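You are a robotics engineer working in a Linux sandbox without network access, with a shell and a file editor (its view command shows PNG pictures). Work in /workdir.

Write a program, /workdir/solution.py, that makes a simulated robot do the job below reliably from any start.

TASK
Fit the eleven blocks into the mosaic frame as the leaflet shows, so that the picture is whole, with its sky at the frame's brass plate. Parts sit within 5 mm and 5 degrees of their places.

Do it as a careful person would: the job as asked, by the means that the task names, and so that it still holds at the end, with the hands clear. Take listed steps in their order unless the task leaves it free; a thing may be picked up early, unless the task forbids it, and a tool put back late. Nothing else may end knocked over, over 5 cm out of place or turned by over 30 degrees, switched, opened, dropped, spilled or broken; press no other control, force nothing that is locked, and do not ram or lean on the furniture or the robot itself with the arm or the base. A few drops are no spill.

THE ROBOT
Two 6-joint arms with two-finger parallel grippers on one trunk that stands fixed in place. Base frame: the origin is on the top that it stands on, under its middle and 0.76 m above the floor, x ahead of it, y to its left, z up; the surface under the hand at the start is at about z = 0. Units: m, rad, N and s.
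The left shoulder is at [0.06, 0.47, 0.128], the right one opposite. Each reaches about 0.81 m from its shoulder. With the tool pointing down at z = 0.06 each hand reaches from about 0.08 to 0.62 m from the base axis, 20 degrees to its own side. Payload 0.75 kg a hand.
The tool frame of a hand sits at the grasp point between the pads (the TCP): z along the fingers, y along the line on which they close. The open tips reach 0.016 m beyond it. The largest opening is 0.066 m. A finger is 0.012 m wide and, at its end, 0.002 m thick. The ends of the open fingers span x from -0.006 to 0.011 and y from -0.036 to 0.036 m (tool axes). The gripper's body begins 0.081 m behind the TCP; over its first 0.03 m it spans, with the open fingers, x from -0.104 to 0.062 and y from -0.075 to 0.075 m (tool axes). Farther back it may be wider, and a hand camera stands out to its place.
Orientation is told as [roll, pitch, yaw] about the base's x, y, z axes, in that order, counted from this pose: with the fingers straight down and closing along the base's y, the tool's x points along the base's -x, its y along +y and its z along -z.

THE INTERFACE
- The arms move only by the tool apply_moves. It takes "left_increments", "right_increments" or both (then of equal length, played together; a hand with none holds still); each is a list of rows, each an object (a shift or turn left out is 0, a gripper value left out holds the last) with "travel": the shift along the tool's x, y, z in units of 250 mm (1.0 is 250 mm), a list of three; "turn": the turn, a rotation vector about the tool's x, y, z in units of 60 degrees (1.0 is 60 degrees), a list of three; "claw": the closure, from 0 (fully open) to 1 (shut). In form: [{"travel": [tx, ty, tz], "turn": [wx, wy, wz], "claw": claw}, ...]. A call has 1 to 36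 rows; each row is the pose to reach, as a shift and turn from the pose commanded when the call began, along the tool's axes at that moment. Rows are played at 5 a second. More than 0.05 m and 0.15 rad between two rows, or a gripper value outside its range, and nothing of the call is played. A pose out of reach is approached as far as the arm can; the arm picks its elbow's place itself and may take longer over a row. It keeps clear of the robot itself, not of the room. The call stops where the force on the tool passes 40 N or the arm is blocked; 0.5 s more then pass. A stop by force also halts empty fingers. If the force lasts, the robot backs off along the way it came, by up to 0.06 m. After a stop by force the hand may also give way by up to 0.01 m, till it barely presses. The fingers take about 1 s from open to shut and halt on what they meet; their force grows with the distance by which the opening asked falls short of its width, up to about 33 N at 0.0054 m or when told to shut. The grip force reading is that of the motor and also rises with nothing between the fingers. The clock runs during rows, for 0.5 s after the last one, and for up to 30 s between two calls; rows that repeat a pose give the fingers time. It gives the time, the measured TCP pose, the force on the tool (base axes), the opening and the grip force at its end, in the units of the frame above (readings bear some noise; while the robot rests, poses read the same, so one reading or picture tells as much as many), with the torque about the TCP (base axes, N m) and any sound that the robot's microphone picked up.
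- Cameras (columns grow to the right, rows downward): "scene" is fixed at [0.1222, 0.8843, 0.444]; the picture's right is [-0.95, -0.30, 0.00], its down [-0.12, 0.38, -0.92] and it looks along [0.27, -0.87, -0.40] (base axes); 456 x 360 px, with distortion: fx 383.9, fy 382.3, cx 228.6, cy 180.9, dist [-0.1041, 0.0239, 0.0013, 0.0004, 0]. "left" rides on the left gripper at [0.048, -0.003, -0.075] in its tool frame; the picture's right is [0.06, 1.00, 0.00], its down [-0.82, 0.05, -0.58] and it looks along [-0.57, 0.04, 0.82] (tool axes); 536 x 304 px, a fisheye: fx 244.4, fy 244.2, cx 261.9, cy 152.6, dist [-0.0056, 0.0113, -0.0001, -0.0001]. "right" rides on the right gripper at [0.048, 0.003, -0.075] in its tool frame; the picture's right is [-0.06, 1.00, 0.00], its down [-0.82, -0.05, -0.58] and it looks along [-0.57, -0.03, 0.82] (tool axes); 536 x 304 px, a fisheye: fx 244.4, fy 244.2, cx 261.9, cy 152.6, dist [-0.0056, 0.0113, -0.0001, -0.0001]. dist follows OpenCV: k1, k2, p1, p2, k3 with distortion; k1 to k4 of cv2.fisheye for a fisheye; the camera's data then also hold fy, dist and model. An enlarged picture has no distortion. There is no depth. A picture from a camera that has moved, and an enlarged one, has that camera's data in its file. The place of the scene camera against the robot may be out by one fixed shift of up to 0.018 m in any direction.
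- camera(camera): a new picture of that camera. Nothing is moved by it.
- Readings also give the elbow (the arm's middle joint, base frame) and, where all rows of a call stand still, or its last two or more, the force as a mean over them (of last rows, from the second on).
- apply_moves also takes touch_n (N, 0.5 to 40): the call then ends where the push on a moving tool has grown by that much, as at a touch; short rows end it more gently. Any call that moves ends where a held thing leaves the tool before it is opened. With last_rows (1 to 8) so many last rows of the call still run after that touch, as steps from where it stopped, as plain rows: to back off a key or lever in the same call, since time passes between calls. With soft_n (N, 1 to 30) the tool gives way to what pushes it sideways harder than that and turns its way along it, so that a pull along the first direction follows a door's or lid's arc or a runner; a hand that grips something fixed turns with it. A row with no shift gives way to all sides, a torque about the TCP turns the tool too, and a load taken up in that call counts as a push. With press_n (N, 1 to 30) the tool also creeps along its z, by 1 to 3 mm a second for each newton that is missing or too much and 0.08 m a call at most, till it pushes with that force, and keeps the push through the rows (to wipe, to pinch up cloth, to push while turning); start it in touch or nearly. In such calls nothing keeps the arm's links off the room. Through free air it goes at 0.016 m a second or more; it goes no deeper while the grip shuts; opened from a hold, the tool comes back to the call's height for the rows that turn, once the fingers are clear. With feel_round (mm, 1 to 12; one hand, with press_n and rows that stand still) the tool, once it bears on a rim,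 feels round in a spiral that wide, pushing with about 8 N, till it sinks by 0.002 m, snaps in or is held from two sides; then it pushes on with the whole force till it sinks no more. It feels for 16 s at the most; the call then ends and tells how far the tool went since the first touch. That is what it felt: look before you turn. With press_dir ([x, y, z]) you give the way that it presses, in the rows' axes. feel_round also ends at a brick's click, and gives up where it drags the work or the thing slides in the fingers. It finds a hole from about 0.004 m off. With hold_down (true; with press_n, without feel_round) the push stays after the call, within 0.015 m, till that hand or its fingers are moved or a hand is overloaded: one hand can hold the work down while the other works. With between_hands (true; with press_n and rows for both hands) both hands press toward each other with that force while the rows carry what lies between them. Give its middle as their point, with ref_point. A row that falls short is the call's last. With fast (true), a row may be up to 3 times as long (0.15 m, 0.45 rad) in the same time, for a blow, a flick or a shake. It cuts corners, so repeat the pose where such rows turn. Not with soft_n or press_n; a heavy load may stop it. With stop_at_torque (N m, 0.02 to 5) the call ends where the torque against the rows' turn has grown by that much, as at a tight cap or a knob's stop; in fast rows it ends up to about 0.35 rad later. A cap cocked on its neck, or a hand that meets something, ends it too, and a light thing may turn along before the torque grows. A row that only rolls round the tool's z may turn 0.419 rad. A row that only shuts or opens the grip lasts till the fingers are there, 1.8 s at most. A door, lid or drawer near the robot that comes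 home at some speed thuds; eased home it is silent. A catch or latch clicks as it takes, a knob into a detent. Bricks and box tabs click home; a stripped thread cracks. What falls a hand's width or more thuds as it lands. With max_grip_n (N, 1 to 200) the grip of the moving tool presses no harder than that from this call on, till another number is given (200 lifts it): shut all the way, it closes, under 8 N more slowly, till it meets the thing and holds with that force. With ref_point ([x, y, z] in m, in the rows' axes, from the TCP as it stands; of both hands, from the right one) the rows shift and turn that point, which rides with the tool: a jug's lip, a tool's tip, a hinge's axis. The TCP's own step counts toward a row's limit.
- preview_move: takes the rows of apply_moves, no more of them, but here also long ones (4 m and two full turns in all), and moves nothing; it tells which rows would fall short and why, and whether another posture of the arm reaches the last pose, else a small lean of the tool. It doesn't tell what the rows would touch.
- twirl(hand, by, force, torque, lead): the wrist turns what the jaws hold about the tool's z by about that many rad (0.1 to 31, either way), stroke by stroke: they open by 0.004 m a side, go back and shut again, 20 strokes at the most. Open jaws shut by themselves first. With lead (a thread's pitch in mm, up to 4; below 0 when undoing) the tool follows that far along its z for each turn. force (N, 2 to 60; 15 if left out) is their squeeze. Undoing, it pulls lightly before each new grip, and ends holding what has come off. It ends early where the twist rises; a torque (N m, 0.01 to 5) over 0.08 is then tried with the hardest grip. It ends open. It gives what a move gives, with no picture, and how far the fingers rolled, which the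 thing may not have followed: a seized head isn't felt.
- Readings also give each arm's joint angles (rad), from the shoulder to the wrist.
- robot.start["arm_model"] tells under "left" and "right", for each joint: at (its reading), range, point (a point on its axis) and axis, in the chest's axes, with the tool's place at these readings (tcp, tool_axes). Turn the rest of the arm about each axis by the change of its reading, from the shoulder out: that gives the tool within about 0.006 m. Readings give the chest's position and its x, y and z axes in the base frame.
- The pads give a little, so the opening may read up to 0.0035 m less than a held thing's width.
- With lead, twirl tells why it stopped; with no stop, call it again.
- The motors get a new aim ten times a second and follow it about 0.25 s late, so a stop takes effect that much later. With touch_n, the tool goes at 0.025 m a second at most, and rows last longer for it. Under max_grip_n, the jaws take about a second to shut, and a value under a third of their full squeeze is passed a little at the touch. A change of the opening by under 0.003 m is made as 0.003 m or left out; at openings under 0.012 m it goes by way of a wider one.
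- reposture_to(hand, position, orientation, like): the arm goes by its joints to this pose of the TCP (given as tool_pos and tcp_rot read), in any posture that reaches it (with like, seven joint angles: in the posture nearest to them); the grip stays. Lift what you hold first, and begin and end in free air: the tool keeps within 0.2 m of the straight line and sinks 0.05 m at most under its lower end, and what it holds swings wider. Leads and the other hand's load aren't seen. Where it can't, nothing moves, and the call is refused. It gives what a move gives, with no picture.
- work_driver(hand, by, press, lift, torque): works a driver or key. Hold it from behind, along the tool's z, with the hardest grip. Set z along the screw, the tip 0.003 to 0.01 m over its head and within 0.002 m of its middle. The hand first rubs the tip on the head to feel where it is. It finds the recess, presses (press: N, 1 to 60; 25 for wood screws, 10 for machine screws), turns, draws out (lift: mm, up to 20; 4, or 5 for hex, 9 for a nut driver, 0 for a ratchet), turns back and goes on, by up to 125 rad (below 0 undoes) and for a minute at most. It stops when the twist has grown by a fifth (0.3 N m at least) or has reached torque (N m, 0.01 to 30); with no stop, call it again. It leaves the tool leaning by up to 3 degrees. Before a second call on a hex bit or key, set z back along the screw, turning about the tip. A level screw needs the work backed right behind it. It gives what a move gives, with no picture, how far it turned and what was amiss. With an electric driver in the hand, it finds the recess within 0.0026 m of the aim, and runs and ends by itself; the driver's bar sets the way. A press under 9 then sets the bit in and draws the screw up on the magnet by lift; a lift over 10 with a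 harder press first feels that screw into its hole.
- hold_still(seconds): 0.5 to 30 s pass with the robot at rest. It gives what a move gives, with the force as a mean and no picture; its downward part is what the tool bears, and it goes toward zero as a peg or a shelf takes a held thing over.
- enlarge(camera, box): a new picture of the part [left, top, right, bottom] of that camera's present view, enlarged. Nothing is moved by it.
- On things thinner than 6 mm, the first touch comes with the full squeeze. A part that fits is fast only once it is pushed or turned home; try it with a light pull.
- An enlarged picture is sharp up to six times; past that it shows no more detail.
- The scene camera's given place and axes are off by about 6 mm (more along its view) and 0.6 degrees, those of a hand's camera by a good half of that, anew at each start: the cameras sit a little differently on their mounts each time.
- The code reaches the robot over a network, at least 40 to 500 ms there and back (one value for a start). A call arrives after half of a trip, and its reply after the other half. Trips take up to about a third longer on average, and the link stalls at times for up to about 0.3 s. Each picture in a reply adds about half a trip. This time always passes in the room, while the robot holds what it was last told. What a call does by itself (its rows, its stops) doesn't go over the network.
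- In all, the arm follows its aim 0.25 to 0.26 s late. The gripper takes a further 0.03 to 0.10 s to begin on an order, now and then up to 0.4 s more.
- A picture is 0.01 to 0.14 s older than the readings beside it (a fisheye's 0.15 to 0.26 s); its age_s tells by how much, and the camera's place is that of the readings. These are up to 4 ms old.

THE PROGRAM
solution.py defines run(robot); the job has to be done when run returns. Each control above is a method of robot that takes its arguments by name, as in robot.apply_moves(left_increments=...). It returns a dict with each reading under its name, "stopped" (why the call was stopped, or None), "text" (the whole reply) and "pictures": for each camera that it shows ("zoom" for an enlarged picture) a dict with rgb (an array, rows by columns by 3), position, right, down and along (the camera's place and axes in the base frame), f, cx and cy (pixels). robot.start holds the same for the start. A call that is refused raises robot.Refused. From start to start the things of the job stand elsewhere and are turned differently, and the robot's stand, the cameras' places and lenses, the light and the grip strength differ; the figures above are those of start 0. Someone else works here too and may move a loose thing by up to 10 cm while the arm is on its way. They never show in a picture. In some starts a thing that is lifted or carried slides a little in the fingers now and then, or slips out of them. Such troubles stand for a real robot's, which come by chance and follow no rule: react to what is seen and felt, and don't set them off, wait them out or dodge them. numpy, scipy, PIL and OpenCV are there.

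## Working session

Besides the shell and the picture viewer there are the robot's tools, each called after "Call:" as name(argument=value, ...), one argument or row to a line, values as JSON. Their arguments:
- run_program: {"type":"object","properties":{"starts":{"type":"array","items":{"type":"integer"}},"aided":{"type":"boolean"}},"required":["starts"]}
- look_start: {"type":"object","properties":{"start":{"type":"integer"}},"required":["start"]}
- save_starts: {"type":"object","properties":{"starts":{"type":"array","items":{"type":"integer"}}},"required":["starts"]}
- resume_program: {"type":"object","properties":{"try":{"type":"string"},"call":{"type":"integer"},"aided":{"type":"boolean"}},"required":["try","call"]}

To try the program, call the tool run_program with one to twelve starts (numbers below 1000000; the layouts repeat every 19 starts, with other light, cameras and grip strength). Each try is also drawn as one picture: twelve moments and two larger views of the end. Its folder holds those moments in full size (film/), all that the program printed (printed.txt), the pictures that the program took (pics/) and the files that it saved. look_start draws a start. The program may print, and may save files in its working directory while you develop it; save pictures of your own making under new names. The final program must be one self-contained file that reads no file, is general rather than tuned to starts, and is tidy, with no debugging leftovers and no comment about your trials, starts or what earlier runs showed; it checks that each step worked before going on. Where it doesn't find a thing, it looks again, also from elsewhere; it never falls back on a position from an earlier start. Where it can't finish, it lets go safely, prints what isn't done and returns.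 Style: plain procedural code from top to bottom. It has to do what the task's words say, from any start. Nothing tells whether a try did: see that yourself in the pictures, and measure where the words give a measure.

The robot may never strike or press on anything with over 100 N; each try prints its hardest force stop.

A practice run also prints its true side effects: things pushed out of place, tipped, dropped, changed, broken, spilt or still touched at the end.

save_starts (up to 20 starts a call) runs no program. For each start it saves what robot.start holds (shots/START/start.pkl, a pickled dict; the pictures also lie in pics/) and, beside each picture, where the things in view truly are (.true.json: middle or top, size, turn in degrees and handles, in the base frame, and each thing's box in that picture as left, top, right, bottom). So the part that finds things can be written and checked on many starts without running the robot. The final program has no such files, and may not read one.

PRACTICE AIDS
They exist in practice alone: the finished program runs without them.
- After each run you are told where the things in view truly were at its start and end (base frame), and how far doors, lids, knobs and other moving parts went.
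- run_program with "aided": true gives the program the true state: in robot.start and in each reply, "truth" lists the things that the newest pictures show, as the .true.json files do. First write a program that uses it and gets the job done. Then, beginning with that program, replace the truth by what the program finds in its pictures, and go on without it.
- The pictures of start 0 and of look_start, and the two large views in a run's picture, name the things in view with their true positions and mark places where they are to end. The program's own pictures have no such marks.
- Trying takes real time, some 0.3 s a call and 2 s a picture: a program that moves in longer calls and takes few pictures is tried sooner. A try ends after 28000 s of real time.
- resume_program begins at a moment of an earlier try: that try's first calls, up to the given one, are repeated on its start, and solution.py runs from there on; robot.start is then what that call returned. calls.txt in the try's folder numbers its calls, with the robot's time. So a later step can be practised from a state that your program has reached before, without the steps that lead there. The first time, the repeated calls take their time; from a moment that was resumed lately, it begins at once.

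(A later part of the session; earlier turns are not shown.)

View /workdir/v/a.png

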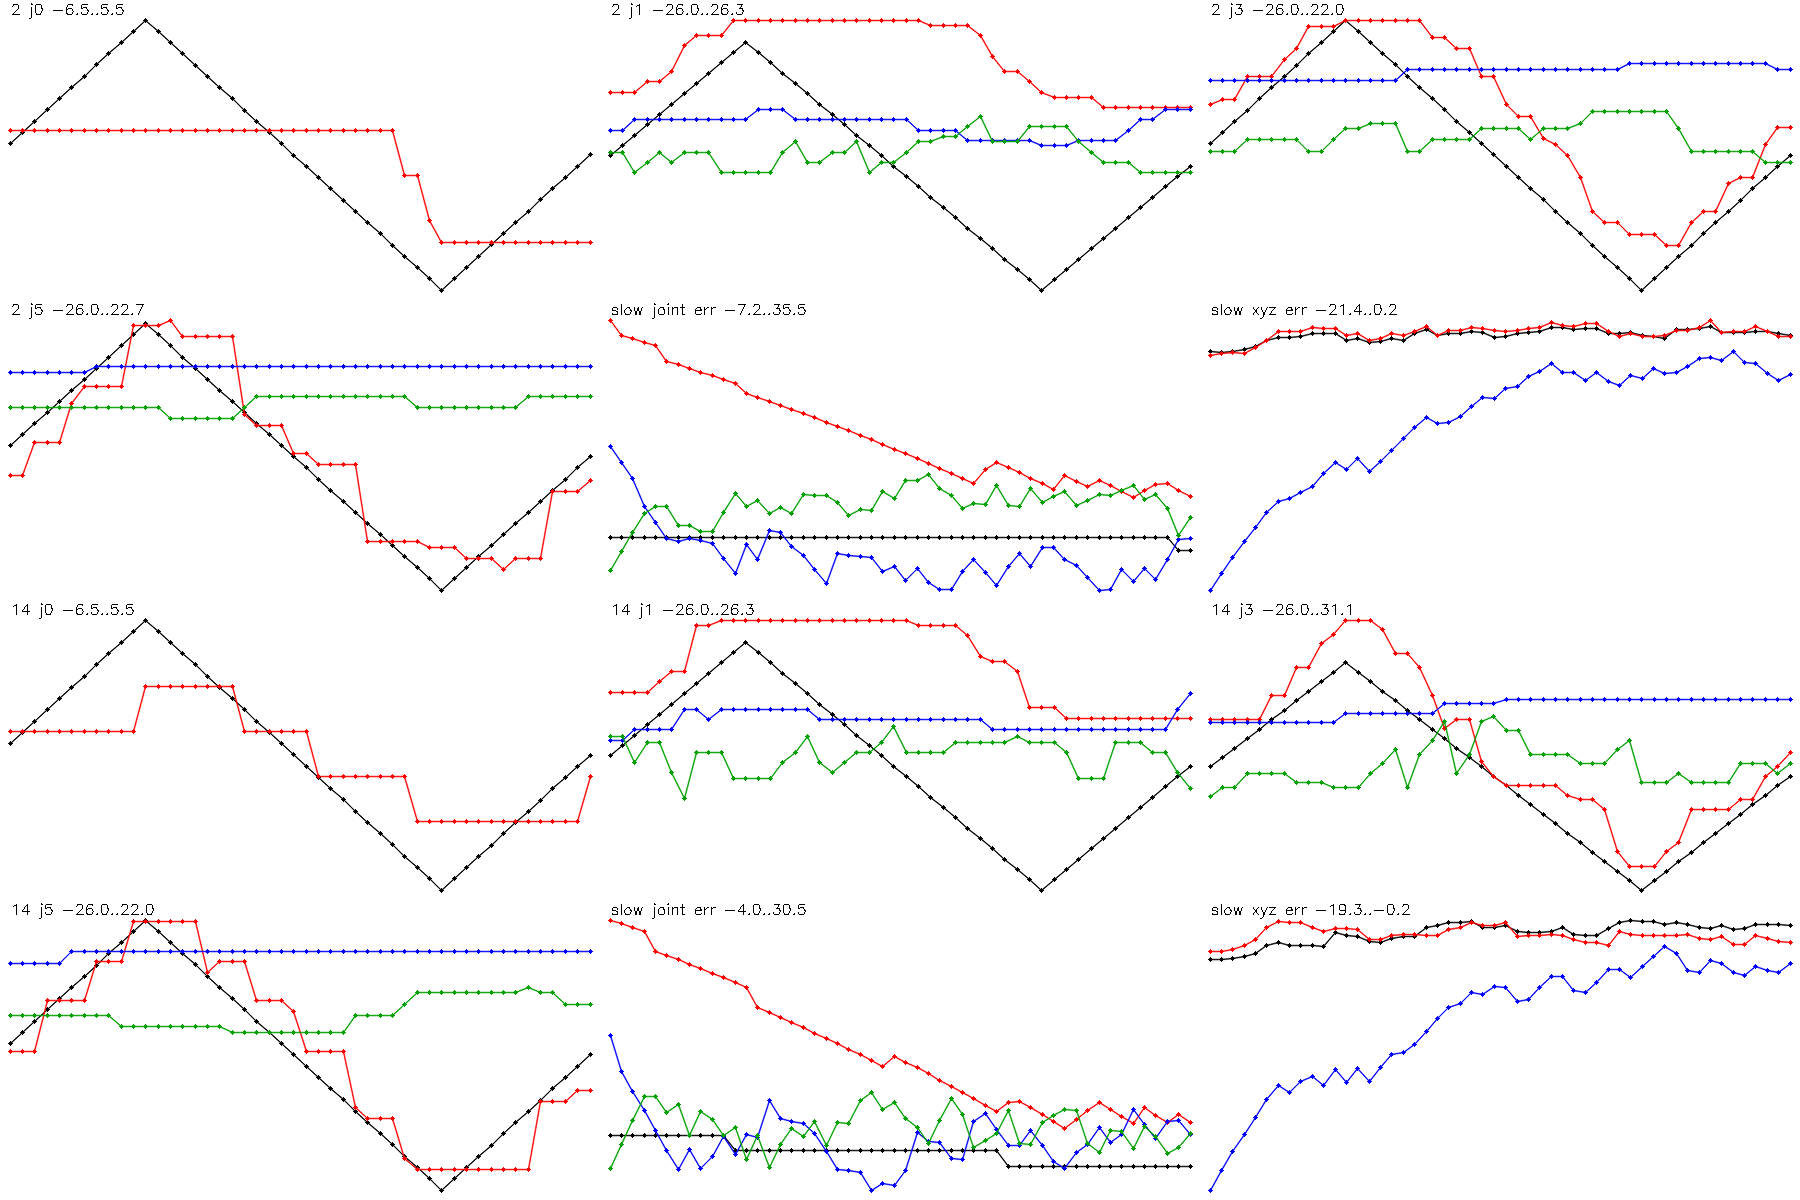

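```bash
cd /workdir; ls -la . dev runs shots | head -120
```

```text
.:
total 44
drwxr-xr-x  8 agent agent 4096 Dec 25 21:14 .
drwxr-xr-x 22 root  root  4096 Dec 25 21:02 ..
drwxr-xr-x  2 agent agent 4096 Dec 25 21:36 dev
drwxr-xr-x  2 agent agent 4096 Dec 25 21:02 pics
drwxr-xr-x 14 agent agent 4096 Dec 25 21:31 runs
drwxr-xr-x 21 agent agent 4096 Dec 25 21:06 shots
-rw-r--r--  1 agent agent 4128 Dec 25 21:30 solution.py
drwxr-xr-x  3 agent agent 4096 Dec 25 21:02 start0
drwxr-xr-x  2 agent agent 4096 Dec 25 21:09 v

dev:
total 57616
drwxr-xr-x 2 agent agent     4096 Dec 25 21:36 .
drwxr-xr-x 8 agent agent     4096 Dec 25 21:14 ..
-rw-r--r-- 1 agent agent   252269 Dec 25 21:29 an2.pkl
-rw-r--r-- 1 agent agent     2239 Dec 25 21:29 an2.py
-rw-r--r-- 1 agent agent      899 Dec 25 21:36 an3.py
-rw-r--r-- 1 agent agent    10279 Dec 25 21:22 ba.pkl
-rw-r--r-- 1 agent agent     9116 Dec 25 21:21 ba.py
-rw-r--r-- 1 agent agent     2864 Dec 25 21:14 base0.py
-rw-r--r-- 1 agent agent 37954965 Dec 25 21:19 boot1.pkl
-rw-r--r-- 1 agent agent     3655 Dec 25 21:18 boot1.py
-rw-r--r-- 1 agent agent      744 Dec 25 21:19 boot2.py
-rw-r--r-- 1 agent agent     1375 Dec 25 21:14 collect1.py
-rw-r--r-- 1 agent agent     1221 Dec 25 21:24 collect2.py
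-rw-r--r-- 1 agent agent     1264 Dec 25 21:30 collect3.py
-rw-r--r-- 1 agent agent 20702468 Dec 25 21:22 fing.pkl
-rw-r--r-- 1 agent agent     1510 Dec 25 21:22 fing.py
-rw-r--r-- 1 agent agent     2263 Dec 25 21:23 fing2.py
-rw-r--r-- 1 agent agent     3507 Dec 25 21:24 fr.py
-rw-r--r-- 1 agent agent      590 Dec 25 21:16 ld.py

runs:
total 56
drwxr-xr-x 14 agent agent 4096 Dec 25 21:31 .
drwxr-xr-x  8 agent agent 4096 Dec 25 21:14 ..
drwxr-xr-x  3 agent agent 4096 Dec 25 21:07 002_start8
drwxr-xr-x  4 agent agent 4096 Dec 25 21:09 003_start0
drwxr-xr-x  4 agent agent 4096 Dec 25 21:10 004_start7
drwxr-xr-x  4 agent agent 4096 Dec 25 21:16 005_start0
drwxr-xr-x  4 agent agent 4096 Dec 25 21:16 005_start10
drwxr-xr-x  4 agent agent 4096 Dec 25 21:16 005_start11
drwxr-xr-x  4 agent agent 4096 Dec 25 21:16 005_start4
drwxr-xr-x  4 agent agent 4096 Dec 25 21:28 006_start0
drwxr-xr-x  4 agent agent 4096 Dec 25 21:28 006_start11
drwxr-xr-x  4 agent agent 4096 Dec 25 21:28 006_start4
drwxr-xr-x  4 agent agent 4096 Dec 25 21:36 007_start14
drwxr-xr-x  4 agent agent 4096 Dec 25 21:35 007_start2

shots:
total 84
drwxr-xr-x 21 agent agent 4096 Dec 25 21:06 .
drwxr-xr-x  8 agent agent 4096 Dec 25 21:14 ..
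drwxr-xr-x  3 agent agent 4096 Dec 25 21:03 0
drwxr-xr-x  3 agent agent 4096 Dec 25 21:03 1
drwxr-xr-x  3 agent agent 4096 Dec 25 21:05 10
drwxr-xr-x  3 agent agent 4096 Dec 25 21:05 11
drwxr-xr-x  3 agent agent 4096 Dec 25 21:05 12
drwxr-xr-x  3 agent agent 4096 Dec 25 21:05 13
drwxr-xr-x  3 agent agent 4096 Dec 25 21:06 14
drwxr-xr-x  3 agent agent 4096 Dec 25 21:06 15
drwxr-xr-x  3 agent agent 4096 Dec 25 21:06 16
drwxr-xr-x  3 agent agent 4096 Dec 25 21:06 17
drwxr-xr-x  3 agent agent 4096 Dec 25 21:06 18
drwxr-xr-x  3 agent agent 4096 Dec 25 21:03 2
drwxr-xr-x  3 agent agent 4096 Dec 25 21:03 3
drwxr-xr-x  3 agent agent 4096 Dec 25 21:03 4
drwxr-xr-x  3 agent agent 4096 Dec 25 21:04 5
drwxr-xr-x  3 agent agent 4096 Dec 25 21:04 6
drwxr-xr-x  3 agent agent 4096 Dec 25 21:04 7
drwxr-xr-x  3 agent agent 4096 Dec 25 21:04 8
drwxr-xr-x  3 agent agent 4096 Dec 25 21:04 9
```

```bash
cd /workdir/dev; cat base0.py; echo ------; cat ld.py; echo ------; cat boot1.py
```

```text
import numpy as np, pickle, cv2, time
from scipy.spatial.transform import Rotation as Rot
R0=np.diag([-1.,1.,-1.])
def rv(v): return cv2.Rodrigues(np.asarray(v,float))[0]
def vr(R): return Rot.from_matrix(R).as_rotvec()
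def pose(p,R):
    T=np.eye(4);T[:3,:3]=R;T[:3,3]=p;return T
def rpy(r,p,y): return Rot.from_euler('xyz',[r,p,y]).as_matrix()@R0
def fk(m,q):
    T=np.eye(4);J=[]
    for a,p,d in zip(m['axis'],m['point'],np.array(q)-m['at']):
        a=np.array(a,float);p=np.array(p)+[0,0,0.128]
        n=np.linalg.norm(a)
        if n==0: continue
        a/=n
        J.append((T[:3,:3]@a,T[:3,:3]@p+T[:3,3]))
        R=rv(a*d);T=T@pose(p-R@p,R)
    U,_,V=np.linalg.svd(np.array(m['tool_axes']).T)
    T=T@pose(np.array(m['tcp'])+[0,0,0.128],U@V)
    return T,np.array([np.r_[np.cross(a,T[:3,3]-p),a] for a,p in J]).T
IDX=[0,1,3,4,5,6]
def ik(m,T,q):
    q=np.array(q,float)
    for i in range(40):
        F,J=fk(m,q);e=np.r_[T[:3,3]-F[:3,3],vr(T[:3,:3]@F[:3,:3].T)]
        if np.abs(e).max()<1e-7: break
        d=np.linalg.solve(J.T@J+1e-6*np.eye(6),J.T@e)
        q[IDX]+=d*min(1,0.4/np.abs(d).max())
    return q
CAM={'left':None,'right':None}
CMD={};LOG=[]
def keep(tag,r,**kw):
    LOG.append(dict(tag=tag,r=r,cmd={k:v.copy() for k,v in CMD.items()},**kw));return r
def reposture(robot,h,T):
    e=Rot.from_matrix(T[:3,:3]@R0).as_euler('xyz')
    r=robot.reposture_to(hand=h,position=T[:3,3].tolist(),orientation=e.tolist());CMD[h]=T.copy();return keep('rep',r,hand=h)
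def rows_to(A,targets,step=0.04,turn=0.14):
    out=[];P=A
    for B in targets:
        w=vr(P[:3,:3].T@B[:3,:3]);d=B[:3,3]-P[:3,3]
        n=max(1,int(np.ceil(max(np.linalg.norm(d)/step,np.linalg.norm(w)/turn))))
        out+=[pose(P[:3,3]+d*k/n,P[:3,:3]@rv(w*k/n)) for k in range(1,n+1)];P=B
    return out
def move(robot,h,targets,claw=None,tag='mv',step=0.04,**kw):
    P=rows_to(CMD[h],targets,step)
    while P:
        A=CMD[h];rows=[]
        for B in P[:20]:
            row={'travel':(A[:3,:3].T@(B[:3,3]-A[:3,3])/0.25).tolist(),'turn':(vr(A[:3,:3].T@B[:3,:3])/(np.pi/3)).tolist()}
            if claw is not None: row['claw']=claw
            rows.append(row)
        r=robot.apply_moves(**{h+'_increments':rows},**kw);CMD[h]=B.copy();P=P[20:]
        keep(tag,r,hand=h)
        if r['stopped']: print('STOP',r['stopped']);break
    return r
def read(r,h): return pose(r[h+'_tool_pos'],rpy(*r[h+'_tcp_rot']))
def campose(p): return pose(p['position'],np.array([p['right'],p['down'],p['along']]).T)
def zoom(robot,h,u,v,half,tag='zoom',**kw):
    p=robot.start['pictures'][h]
    def px(x,y):
        r=np.hypot(x,y)+1e-9;t=np.arctan(r);return p['cx']+p['f']*t*x/r,p['cy']+p['f']*t*y/r
    (l,y),(r,_)=px(u-half,v),px(u+half,v)
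    y=np.clip((y+_)/2,2,302)
    return keep(tag,robot.enlarge(camera=h,box=[int(max(l,0)),int(y-2),int(min(r,536)),int(y+2)]),hand=h,**kw)
------
import pickle,numpy as np,cv2,sys
np.set_printoptions(precision=4,suppress=True,linewidth=170)
def load(d): return pickle.load(open(f'/workdir/runs/{d}/log.pkl','rb'))
def sheet(ims,cols,path,scale=1):
    h=max(i.shape[0] for i in ims);w=max(i.shape[1] for i in ims)
    rows=(len(ims)+cols-1)//cols
    o=np.zeros((rows*h,cols*w,3),np.uint8)
    for k,i in enumerate(ims): o[k//cols*h:k//cols*h+i.shape[0],k%cols*w:k%cols*w+i.shape[1]]=i
    if scale!=1:o=cv2.resize(o,None,fx=scale,fy=scale,interpolation=cv2.INTER_AREA if scale<1 else cv2.INTER_CUBIC)
    cv2.imwrite(path,o[...,::-1])
------
from ld import *
from base0 import *
from scipy.optimize import minimize
TILING=["SShmckk","SShmcck","TNNmPPk","TTNZPPB","TNNZZPB","LLLLZBB"]
NAME=dict(S='square',h='short',m='middling',c='corner',T='tee',k='hook',N='notched',P='thick',Z='zigzag',L='long',B='boot')
import glob
f=sorted(glob.glob('/workdir/runs/004_start7/pics/*zoom.png'))[12]
im=cv2.resize(cv2.imread(f)[::-1,::-1,::-1],None,fx=2,fy=2,interpolation=cv2.INTER_CUBIC)
S=4
H=cv2.getPerspectiveTransform(np.float32([[177,403],[810,434],[789,989],[139,953]]),np.float32([[0,0],[196,0],[196,168],[0,168]])*S)
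tex=cv2.warpPerspective(im,H,(196*S,168*S))
G=np.array([list(r) for r in TILING])
masks={n:np.kron(G==k,np.ones((28*S,28*S))).astype(np.uint8) for k,n in NAME.items()}
def centre(n):
    r,c=np.nonzero(masks[n]);return np.array([(c.min()+c.max()+1)/2,(r.min()+r.max()+1)/2])/S
def outline(n,inset):
    k=[a for a in NAME if NAME[a]==n][0];M=np.pad(G==k,1);E={}
    for r,c in zip(*np.nonzero(M)):
        if not M[r-1,c]:E[(c,r-1)]=(c-1,r-1)
        if not M[r+1,c]:E[(c-1,r)]=(c,r)
        if not M[r,c-1]:E[(c-1,r-1)]=(c-1,r)
        if not M[r,c+1]:E[(c,r)]=(c,r-1)
    p=[next(iter(E))]
    while E[p[-1]]!=p[0]:p.append(E[p[-1]])
    p=np.array(p,float)*28-centre(n);p[:,1]*=-1
    a=(p-np.roll(p,1,0))/28;b=(np.roll(p,-1,0)-p)/28
    keep=np.abs((a*b).sum(1))<.5
    left=lambda d:np.c_[-d[:,1],d[:,0]]
    return (p+inset*(left(a)+left(b)))[keep]
def proj(p,T,X):
    Y=X@T[:3,:3].T+T[:3,3];return Y[:,:2]/Y[:,2:]*p['f']+[p['cx'],p['cy']]
def sample(img,uv):
    from scipy.ndimage import map_coordinates
    return np.stack([map_coordinates(img[...,k],[uv[...,1],uv[...,0]],order=1,mode='nearest') for k in range(3)],-1)
if __name__=='__main__':
  out=[];vis=[]
  for s in (0,4,10,11):
    for e in load(f'005_start{s}'):
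        if e['tag']!='zoom' or 'block' not in e['name']:continue
        n=e['name'].split()[0];p=e['r']['pictures']['zoom']
        t=[t for t in e['r']['truth'] if t['name']==e['name']][0]
        Tw=pose(np.array(t['centre'])+[0,0,0.01],rv([0,0,np.radians(t['yaw'])]))
        T=np.linalg.inv(campose(p))@Tw
        m=cv2.erode(np.pad(masks[n],8),np.ones((15,15)))[8:-8,8:-8]
        r,c=np.nonzero(m[::4,::4]);r*=4;c*=4
        X=np.c_[c/S-centre(n)[0],centre(n)[1]-r/S,0*r]/1000
        ref=cv2.GaussianBlur(tex,(0,0),2)[r,c].astype(float);ref-=ref.mean(0)
        img=p['rgb'].astype(np.float32)
        O=outline(n,.75)/1000
        Q=np.vstack([np.linspace(a,b,int(np.linalg.norm(b-a)/.002),endpoint=False)[1:] for a,b in zip(O,np.roll(O,-1,0))]);Q=np.c_[Q,0*Q[:,0]]
        def cost(x,im,gm,w):
            T2=T@pose(x[:3]*.01,rv(x[3:]*.2))
            v=sample(im,proj(p,T2,X));v-=v.mean(0)
            return -(v*ref).sum()/np.sqrt((v*v).sum()*(ref*ref).sum())-w*np.sqrt(sample(gm,proj(p,T2,Q)).sum(-1)).mean()/8
        def prep(sg):
            im=cv2.GaussianBlur(img,(0,0),sg);return im,np.hypot(cv2.Sobel(im,-1,1,0),cv2.Sobel(im,-1,0,1))/8*sg
        im,gm=prep(3)
        best=min(((cost(np.array([a,b,0,0,0,y]),im,gm,.5),a,b,y) for a in np.arange(-2,2.1,.2) for b in np.arange(-2,2.1,.2) for y in (-.3,0,.3)))
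        x=np.array([best[1],best[2],0,0,0,best[3]])
        for sg in (4,2,1):
            im,gm=prep(sg);x=minimize(cost,x,args=(im,gm,1.),method='BFGS',options=dict(eps=1e-2,maxiter=60)).x
        T=T@pose(x[:3]*.01,rv(x[3:]*.2))
        out.append((s,n,p,T,t))
        v=p['rgb'].copy();cv2.polylines(v,[np.int32(proj(p,T,np.c_[O,0*O[:,0]])*16)],True,(255,0,255),1,cv2.LINE_AA,4);vis.append(v)
        print(s,n,x.round(2),round(cost(x,im,gm,0),2))
  pickle.dump(out,open('boot1.pkl','wb'));sheet(vis,8,'../v/a.png',.45)
```

```bash
cd /workdir/dev; cat ba.py; echo ------; cat fr.py; echo ------; cat fing2.py
```

```text
from boot1 import *
from scipy.optimize import least_squares
import scipy.sparse as sp
PAR=dict(horizon=[117.6],hill1=[120.5,6.1,97.,150.],hill2=[144.7,3.9,25.,109.],sun=[29.4,38.4,15.,31.5,3.3,1.0,0.9],
 blue=[70.6,88.8,18.4,11.9,9.],pink1=[19.6,118.2],pink2=[174.5,128.3],pink=[7.3,4.7,3.7],white=[133.2,141.,8.4,5.6,4.1],
 stem=[70.6,92.,74.5,126.,67.,168.,3.],branch=[84.3,17.6,121.5,27.,160.7,28.6,196.,16.8,2.3],leaf=[0.85,0.9],
 l1=[86,17.7,60.6,15.6,5.7],l2=[108.4,23.8,89.6,42,5.7],l3=[123.4,27,113.5,2.5,5.7],l4=[156,28,144.2,6,5.7],l5=[176.7,23,183.2,47.7,5.7],
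 d1=[70.5,150,37,131.7,8.6],d2=[72,143,108,126,8.6],berry=[6.6,2.2,2.1,1.55],
 b0=[152,50.3],b1=[160.6,39.3],b2=[142.5,43.4],b3=[164.8,52.2],b4=[170.3,69.6],b5=[145.4,68],b6=[137,59.2],b7=[155.5,61.9],b8=[131.3,71.1],b9=[159.3,73.2],b10=[146.7,81.1],
 border=[5.4,5.4,190.8,162.6],body=[0.95,0.5,20.])
def disc(x,y,r):
    a=np.linspace(0,2*np.pi,72,endpoint=False);return np.c_[x+r*np.cos(a),y+r*np.sin(a)]
def leaf(x0,y0,x1,y1,w,a,b):
    t=np.linspace(0,1,21)[:,None];d=np.array([x1-x0,y1-y0]);n=np.array([d[1],-d[0]])/np.hypot(*d)
    h=w*np.abs(np.sin(np.pi*t**a))**b*n;m=[x0,y0]+t*d
    return np.vstack([m+h,(m-h)[-2:0:-1]])
def bar(x0,y0,x1,y1,w):
    a,b=np.array([x0,y0]),np.array([x1,y1]);d=b-a;n=np.array([d[1],-d[0]])/np.hypot(*d)*w/2
    return np.array([a+n,b+n,b-n,a-n])
def hill(m,a,x0,per):
    x=np.linspace(0,196,99);return np.vstack([np.c_[x,m-a*np.cos(2*np.pi*(x-x0)/per)],[[196,168],[0,168]]])
def flower(x,y,d,r,c,n,col,cc):
    return [(disc(x+d*np.sin(a),y-d*np.cos(a),r),col) for a in np.arange(n)*2*np.pi/n]+[(disc(x,y,d),col),(disc(x,y,c),cc)]
def shapes(P):
    S=[(hill(P['horizon'][0],0,0,1),(180,205,228)),(hill(*P['hill1']),(140,180,85)),(hill(*P['hill2']),(75,145,65))]
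    x,y,r,R,w,a,b=P['sun']
    S+=[(leaf(x,y,x+R*np.cos(t),y+R*np.sin(t),w,a,b),(240,205,50)) for t in np.arange(12)*np.pi/6]+[(disc(x,y,r),(230,145,25))]
    s=P['branch'];S+=[(bar(*s[2*k:2*k+4],s[-1]),(105,70,40)) for k in range(3)]
    S+=[(leaf(*P[f'l{k}'],*P['leaf']),(45,120,50)) for k in range(1,6)]
    r,dx,dy,g=P['berry']
    for k in range(11):
        x,y=P[f'b{k}'];S+=[(disc(x,y,r),(140,25,45) if k in (0,1,10) else (205,30,35)),(disc(x-dx,y-dy,g),(240,160,145))]
    s=P['stem'];S+=[(bar(*s[2*k:2*k+4],s[-1]),(35,90,42)) for k in range(2)]
    S+=[(leaf(*P[f'd{k}'],*P['leaf']),(35,90,42)) for k in (1,2)]
    S+=flower(*P['blue'],5,(45,70,165),(240,205,50))+flower(*P['pink1'],*P['pink'],5,(225,110,160),(238,235,225))+flower(*P['pink2'],*P['pink'],5,(225,110,160),(238,235,225))+flower(*P['white'],6,(238,235,225),(230,145,25))
    l,t,r,b=P['border']
    S+=[(bar(*q),(150,35,45)) for q in ((l-5,-5,l-5,175,10),(r+5,-5,r+5,175,10),(-5,t-5,200,t-5,10),(-5,b+5,200,b+5,10))]
    return S
def raster(S,k=8):
    y=np.arange(168*k)/k
    img=np.stack([np.interp(y,[0,60,118],c) for c in ((100,180,232),(155,200,226),(205,218,205))],-1)[:,None].repeat(196*k,1).astype(np.uint8)
    for p,c in S: cv2.fillPoly(img,[np.int32(p*k*16)],c,cv2.LINE_8,4)
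    return img
def walk(poly,step,plan=None):
    e=np.roll(poly,-1,0)-poly;L=np.linalg.norm(e,axis=1)
    if plan is None:
        c=np.r_[0,np.cumsum(L)];s=np.arange(step/2,c[-1],step);i=np.searchsorted(c,s)-1;plan=(i,(s-c[i])/L[i])
    i,t=plan
    return poly[i]+e[i]*t[:,None],e[i]/L[i,None],plan
WOOD=np.array([205,165,110.]);SIDE=np.array([100,75,45.])
class M:pass
def build(P,old=None):
    m=M();S=shapes(P)
    W=[walk(p,1.0,old.plans[k] if old else None) for k,(p,c) in enumerate(S)]
    m.plans=[w[2] for w in W];p=np.vstack([w[0] for w in W]);d=np.vstack([w[1] for w in W])
    m.b={}
    if not old:
        img=raster(S).astype(np.float32);n=np.c_[d[:,1],-d[:,0]]
        g=lambda a,b=0:sample(img,(p+a*n+b*d)*8)
        A,B=g(-.3),g(.3);ok=np.abs(A-B).sum(1)>45
        for b in (-.5,0,.5): ok&=(np.abs(g(-1.0,b)-A).sum(1)<15)&(np.abs(g(1.0,b)-B).sum(1)<15)
    for name in NAME.values():
        c=centre(name);x=(p-c)*[1,-1];dd=d*[1,-1]
        o=old.b[name] if old else None
        if o: sel=o['sel']
        else:
            O=np.float32(outline(name,2.0));sel=np.array([i for i in np.nonzero(ok)[0] if cv2.pointPolygonTest(O,tuple(x[i]),False)>0])
        q,t,plan=walk(outline(name,P['body'][0]),1.0,o['plan'] if o else None)
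        q2,_,_=walk(outline(name,P['body'][1]),1.0,plan)
        X=np.vstack([np.c_[x[sel],0*sel],np.c_[q,0*q[:,0]],np.c_[q2,0*q[:,0]-P['body'][2]]])/1000
        if o: m.b[name]=dict(o,X=X);continue
        D=np.vstack([dd[sel],t,t]);D=np.c_[D,0*D[:,0]]
        inner=sample(img,((q+np.c_[-t[:,1],t[:,0]]*.5)*[1,-1]+c)*8)
        corner=np.min(np.linalg.norm(q[:,None]-outline(name,P['body'][0]),axis=2),1)
        m.b[name]=dict(X=X,D=D,sel=sel,plan=plan,kind=np.r_[0*sel,np.where(corner>1.5,1,-1),np.where(corner>2.5,2,-1)],
           left=np.vstack([B[sel],inner,SIDE+0*inner]),right=np.vstack([A[sel],WOOD+0*inner,0*inner+[140,160,150]]))
    return m
def search(img,p,T,b,reach):
    uv=proj(p,T,b['X']);t=proj(p,T,b['X']+b['D']*1e-4)-uv;t/=np.linalg.norm(t,axis=1)[:,None];n=np.c_[-t[:,1],t[:,0]]
    s=np.arange(-reach-1.5,reach+1.51,.5)
    prof=sum(cv2.remap(img,np.float32(uv[:,None]+n[:,None]*s[:,None]+t[:,None]*k),None,cv2.INTER_LINEAR,borderMode=cv2.BORDER_REPLICATE) for k in (-1,0,1))/3
    g=prof[:,4:]-prof[:,:-4];s=s[2:-2]
    mid=(b['right']+b['left'])/2+40
    e=(b['right']-b['left'])/mid;e/=np.linalg.norm(e,axis=1)[:,None]+1e-9
    g=g/(prof.mean(1,keepdims=True)+40)
    a=(g*e[:,None]).sum(2);sc=a-.5*np.sqrt(np.maximum((g*g).sum(2)-a*a,0))
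    peak=(a[:,1:-1]>=a[:,2:])&(a[:,1:-1]>=a[:,:-2])
    k=np.argmax(np.where(peak,sc[:,1:-1],-1)*(1-.5*(s[1:-1]/reach)**2),1)+1;i=np.arange(len(k))
    off=s[k]+.25*(a[i,k+1]-a[i,k-1])/np.maximum(2*a[i,k]-a[i,k+1]-a[i,k-1],1e-6)
    cam=-T[:3,:3].T@T[:3,3];v=cam-b['X'];out=np.c_[b['D'][:,1],-b['D'][:,0]]
    facing=(v[:,:2]*out).sum(1)/v[:,2]
    ok=peak[i,k-1]&(sc[i,k]>.04)&(b['kind']>=0)&((b['kind']!=2)|(facing>.12))&(uv.min(1)>5)&(uv.max(1)<530)
    return uv+n*off[:,None],n,ok,facing
def track(img,p,T,b,reaches,kw=(1,.5,.3)):
    for reach in reaches:
        tgt,n,ok,fa=search(img,p,T,b,reach);w0=np.array(kw)[b['kind'][ok]]
        for it in range(4):
            Y=b['X'][ok]@T[:3,:3].T+T[:3,3];r=((tgt[ok]-proj(p,T,b['X'][ok]))*n[ok]).sum(1)
            g=np.c_[n[ok],-(n[ok]*Y[:,:2]).sum(1)/Y[:,2]]*p['f']/Y[:,2:]@T[:3,:3]
            J=np.c_[g,np.cross(b['X'][ok],g)];w=w0/(1+(r/(reach*.25))**2)**2
            d=np.linalg.solve(J.T@(J*w[:,None])+np.diag([1e3]*3+[10]*3),J.T@(r*w));T=T@pose(d[:3],rv(d[3:]))
    return T
if __name__=='__main__':
    D=pickle.load(open('boot1.pkl','rb'));P=PAR;Ts=[d[3] for d in D]
    keys=[(k,i) for k in P for i in range(len(P[k])) if (k,i) not in (('stem',1),('stem',5),('branch',0),('branch',6),('body',2))]
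    for rnd in range(4):
        m=build(P);dm=[]
        for k,i in keys:
            Q={a:list(b) for a,b in P.items()};Q[k][i]+=1e-3;m2=build(Q,m);dm.append({n:(m2.b[n]['X']-m.b[n]['X'])/1e-3 for n in m.b})
        H=np.eye(len(keys))*3.;gr=np.zeros(len(keys));res=[]
        for j,(s,n,p,_,t) in enumerate(D):
            img=p['rgb'].astype(np.float32);b=m.b[n]
            if rnd==0: Ts[j]=track(cv2.GaussianBlur(img,(0,0),1.5),p,Ts[j],b,[12,8,6],(1,.3,.1))
            T=Ts[j]=track(img,p,Ts[j],b,[4,3,2.5]);tgt,nn,ok,fa=search(img,p,T,b,3)
            Y=b['X'][ok]@T[:3,:3].T+T[:3,3];r=((tgt[ok]-proj(p,T,b['X'][ok]))*nn[ok]).sum(1)
            g=np.c_[nn[ok],-(nn[ok]*Y[:,:2]).sum(1)/Y[:,2]]*p['f']/Y[:,2:]@T[:3,:3]
            J=np.c_[g,np.cross(b['X'][ok],g)];w=np.array([1,.5,.3])[b['kind'][ok]]/(1+(r/.8)**2)
            K=np.stack([(g*d[n][ok]).sum(1) for d in dm],1)
            A=np.linalg.inv(J.T@(J*w[:,None]));B=K.T@(J*w[:,None])
            H+=K.T@(K*w[:,None])-B@A@B.T;gr+=K.T@(r*w)-B@A@(J.T@(r*w))
            res.append(np.c_[r/np.linalg.norm(g[:,:2],axis=1)*1000,b['kind'][ok],fa[ok]])
        d=np.linalg.solve(H,gr);P={a:list(b) for a,b in P.items()}
        for (k,i),x in zip(keys,d):P[k][i]+=x
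        res=np.vstack(res);print(rnd,[ (int((res[:,1]==k).sum()),np.median(np.abs(res[res[:,1]==k,0])).round(3)) for k in range(3)])
    for k in (1,2):
        for lo,hi in ((-2,-.6),(-.6,-.3),(-.3,-.1),(-.1,.1),(.1,.3),(.3,.6),(.6,2)):
            z=res[(res[:,1]==k)&(res[:,2]>lo)&(res[:,2]<hi),0]
            if len(z):print(k,lo,hi,len(z),np.percentile(z,[25,50,75]).round(3))
    print({k:np.round(v,2).tolist() for k,v in P.items()})
    pickle.dump((P,Ts),open('ba.pkl','wb'))
    m=build(P);vis=[]
    for j in range(33,44):
        s,n,p,_,t=D[j];b=m.b[n];tgt,nn,ok,fa=search(p['rgb'].astype(np.float32),p,Ts[j],b,3);uv=proj(p,Ts[j],b['X'])
        v=cv2.resize(p['rgb'],None,fx=2,fy=2);r=np.abs(((tgt-uv)*nn).sum(1))
        for a,o,e,k,f in zip(uv,ok,r,b['kind'],fa):
            if k<0 or (k==2 and f<.12):continue
            cv2.circle(v,tuple(np.int32(a*2+.5)),1,(0,255,0) if o and e<.5 else (255,255,0) if o else (255,0,255),-1)
        c=np.clip(np.int32(uv.mean(0)*2)-270,0,532);vis.append(v[c[1]:c[1]+540,c[0]:c[0]+540])
    sheet(vis,4,'../v/a.png')
------
from ba import *
RIM=np.array([105.,68,50]);FLOOR=np.array([195.,155,100]);WALL=np.array([70.,42,22]);BOARD=np.array([135.,155,145]);BR=np.array([150.,115,30])
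def rect(x0,x1,y0,y1,z,n,m):
    c=np.array([[x0,y0],[x1,y0],[x1,y1],[x0,y1]]);X=[];D=[]
    for a,b,k in zip(c,np.roll(c,-1,0),(n,m,n,m)):
        X.append(a+(b-a)*((np.arange(k)+1)/(k+1))[:,None]);D.append(np.tile((b-a)/np.linalg.norm(b-a),(k,1)))
    X=np.vstack(X);D=np.vstack(D);return np.c_[X,0*X[:,0]+z]/1000,np.c_[D,0*X[:,0]]
def model(f,T):
    ox,oy,ix,iy,hr,ix2,iy2,hb,b0,b1,c0,c1,ix3,iy3,ox2,oy2=f
    cam=-T[:3,:3].T@T[:3,3];X=[];D=[];Lf=[];Rt=[];K=[];G=[]
    def add(r,l,rt,cond,g):
        x,d=r;v=cam-x;fa=(v[:,0]*d[:,1]-v[:,1]*d[:,0])/v[:,2]
        X.append(x);D.append(d);Lf.append(np.tile(l,(len(x),1)));Rt.append(np.tile(rt,(len(x),1)));K.append(np.where(cond(fa),0,-1));G.append(np.full(len(x),g))
    add(rect(-ox,ox,-oy,oy,hr,60,50),RIM,BOARD*.5+FLOOR*.5,lambda f:f<-.02,0)
    add(rect(-ox2,ox2,-oy2,oy2,hr,60,50),RIM,WALL,lambda f:f>.1,1)
    add(rect(-ix,ix,-iy,iy,hr,60,50),FLOOR,RIM,lambda f:f>.03,2)
    add(rect(-ix2,ix2,-iy2,iy2,hr,60,50),WALL,RIM,lambda f:f<-.1,3)
    add(rect(-ix3,ix3,-iy3,iy3,0,60,50),FLOOR,WALL,lambda f:f<-.1,4)
    add(rect(-ox,ox,-oy,oy,-hb,60,50),WALL,BOARD*.5+FLOOR*.5,lambda f:f>.1,5)
    for s in (1,-1): add(rect(*sorted([s*b0,s*b1]),c0,c1,hr+.5,14,2),BR,RIM,lambda f:f<9,6)
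    return dict(X=np.vstack(X),D=np.vstack(D),left=np.vstack(Lf),right=np.vstack(Rt),kind=np.concatenate(K),g=np.concatenate(G))
if __name__=='__main__':
  f=np.array([112.5,98.5,98.5,84.5,12,98.5,84.5,8,9,48,88,95,98.5,84.5,112.5,98.5]);f0=f.copy()
  D=[]
  for s in (0,4,10,11):
    L=load(f'005_start{s}');c=[t for t in L[0]['r']['truth'] if t['name']=='mosaic frame'][0]['centre']
    for e in L:
        if e['tag']=='zoom' and e['name']=='frame':
            p=e['r']['pictures']['zoom'];W=pose([c[0],c[1],.018],rv([0,0,-np.pi/2]));T=np.linalg.inv(campose(p))@W
            img=p['rgb'].astype(np.float32);T=track(cv2.GaussianBlur(img,(0,0),1.5),p,T,model(f,T),[40,30,20,12,8]);D.append([s,e['hand'],p,img,T,W])
  for reach in (8,6,4,3,3):
    H=np.eye(len(f))*.5;gr=(f0-f)*.5;res=[]
    for d in D:
        s,h,p,img,T,W=d;b=model(f,T);T=d[4]=track(img,p,T,b,[reach]);tgt,nn,ok,fa=search(img,p,T,b,reach)
        Y=b['X'][ok]@T[:3,:3].T+T[:3,3];r=((tgt[ok]-proj(p,T,b['X'][ok]))*nn[ok]).sum(1)
        g=np.c_[nn[ok],-(nn[ok]*Y[:,:2]).sum(1)/Y[:,2]]*p['f']/Y[:,2:]@T[:3,:3]
        J=np.c_[g,np.cross(b['X'][ok],g)];w=1/(1+(r/(reach/5))**2)**2
        K=np.stack([(g*(model(f+e,T)['X']-b['X'])[ok]).sum(1) for e in np.eye(len(f))],1)
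        A=np.linalg.inv(J.T@(J*w[:,None]));B=K.T@(J*w[:,None])
        H+=K.T@(K*w[:,None])-B@A@B.T;gr+=K.T@(r*w)-B@A@(J.T@(r*w));res.append(np.c_[r,b['g'][ok]])
    H[0,0]+=1e6;f=f+np.linalg.solve(H,gr);res=np.vstack(res);print(f.round(2),[(int((res[:,1]==k).sum()),float(np.median(np.abs(res[res[:,1]==k,0])).round(2))) for k in range(7)])
  vis=[]
  for s,h,p,img,T,W in D:
    E=campose(p)@T@np.linalg.inv(W);C=W@np.linalg.inv(T);print(s,h,((C[:3,3]-p['position'])*1000).round(1),np.degrees(-vr(E[:3,:3])).round(2))
    b=model(f,T);tgt,nn,ok,fa=search(img,p,T,b,3);uv=proj(p,T,b['X']);v=p['rgb'].copy();r=np.abs(((tgt-uv)*nn).sum(1))
    for a,o,e,k in zip(uv,ok,r,b['kind']):
        if k>=0:cv2.circle(v,tuple(np.int32(a+.5)),1,(0,255,0) if o and e<.5 else (255,255,0) if o else (255,0,255),-1)
    vis.append(v)
  sheet(vis[6:9]+vis[15:18],3,'../v/a.png',1.2)
------
from ba import *
sets=pickle.load(open('fing.pkl','rb'))
def lines(f,w):
    xa,xb,zt,y0,th,dx1,dy1,dx2,dy2,zb=f
    A=np.array([xa,y0,zt]);B=np.array([xb,y0,zb]);A2=A+[0,th,0]
    segs=[(A+(B-A)*.1,A+(B-A)*.9),(B+np.array([dx1,dy1,-1])*2,B+np.array([dx1,dy1,-1])*25),(A2+np.array([dx2,dy2,-1])*25,A2+np.array([dx2,dy2,-1])*1)]
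    X=[];D=[]
    for sg in (1,-1):
        for a,b in segs:
            X.append((np.linspace(a,b,20)+[0,w*500,0])*[1,sg,1]/1000);d=(b-a)*[1,sg,1]*sg;D.append(np.tile(d/np.linalg.norm(d),(20,1)))
    X=np.vstack(X);D=np.vstack(D)
    return dict(X=X,D=D,kind=np.zeros(len(X),int),left=np.tile([40.,40,40],(len(X),1)),right=np.tile([170.,140,100],(len(X),1)))
f=np.array([5,-5,16,0,2,-.2,0,.3,.3,16.]);X=np.zeros((8,6))
def Tof(HC,x): return np.linalg.inv(HC)@pose(x[:3]/1000,rv(x[3:]/1000))
# corners first
def res0(z):
    f=z[:10];r=[]
    for (s,h,out),x in zip(sets,z[10:].reshape(8,6)):
        for w,p,HC,pts in out:
            for sg,q in zip((-1,1),pts):
                uv=proj(p,Tof(out[0][2],x),np.array([[f[0],sg*(w*500+f[3]),f[2]]])/1000)[0];r+=list(uv-q[0])
        r+=list(x/[2,2,2,3,3,3])
    return np.r_[r,(z[:10]-f0)*.1]
f0=f.copy();z=least_squares(res0,np.r_[f,X.ravel()],loss='cauchy',f_scale=3).x;f=z[:10];X=z[10:].reshape(8,6);print(f,X)
f[1]=f[0]-10
for reach in (30,20,10,5,3,3):
    obs=[]
    for (s,h,out),x in zip(sets,X):
        obs.append([search(p['rgb'].astype(np.float32),p,Tof(out[0][2],x),lines(f,w),reach) for w,p,HC,pts in out])
    def res(z):
        f=z[:10];r=[]
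        for (s,h,out),x,ob in zip(sets,z[10:].reshape(8,6),obs):
            for (w,p,HC,pts),(tgt,n,ok,_) in zip(out,ob): r.append(((tgt-proj(p,Tof(out[0][2],x),lines(f,w)['X']))*n).sum(1)[ok])
            r.append(x/[2,2,2,3.5,3.5,3.5])
        return np.r_[np.concatenate(r),(f-f0)*.05]
    z=least_squares(res,np.r_[f,X.ravel()],loss='soft_l1',f_scale=reach/4,max_nfev=8).x;f=z[:10];X=z[10:].reshape(8,6);print(reach,f,np.median(np.abs(res(z))))
print(X)
vis=[]
for (s,h,out),x in list(zip(sets,X))[2:4]:
    for w,p,HC,pts in out:
        v=p['rgb'].copy()
        for a in proj(p,Tof(out[0][2],x),lines(f,w)['X']):cv2.circle(v,tuple(np.int32(a+.5)),1,(0,255,0),-1)
        vis.append(v[80:400])
sheet(vis,3,'../v/a.png')
```

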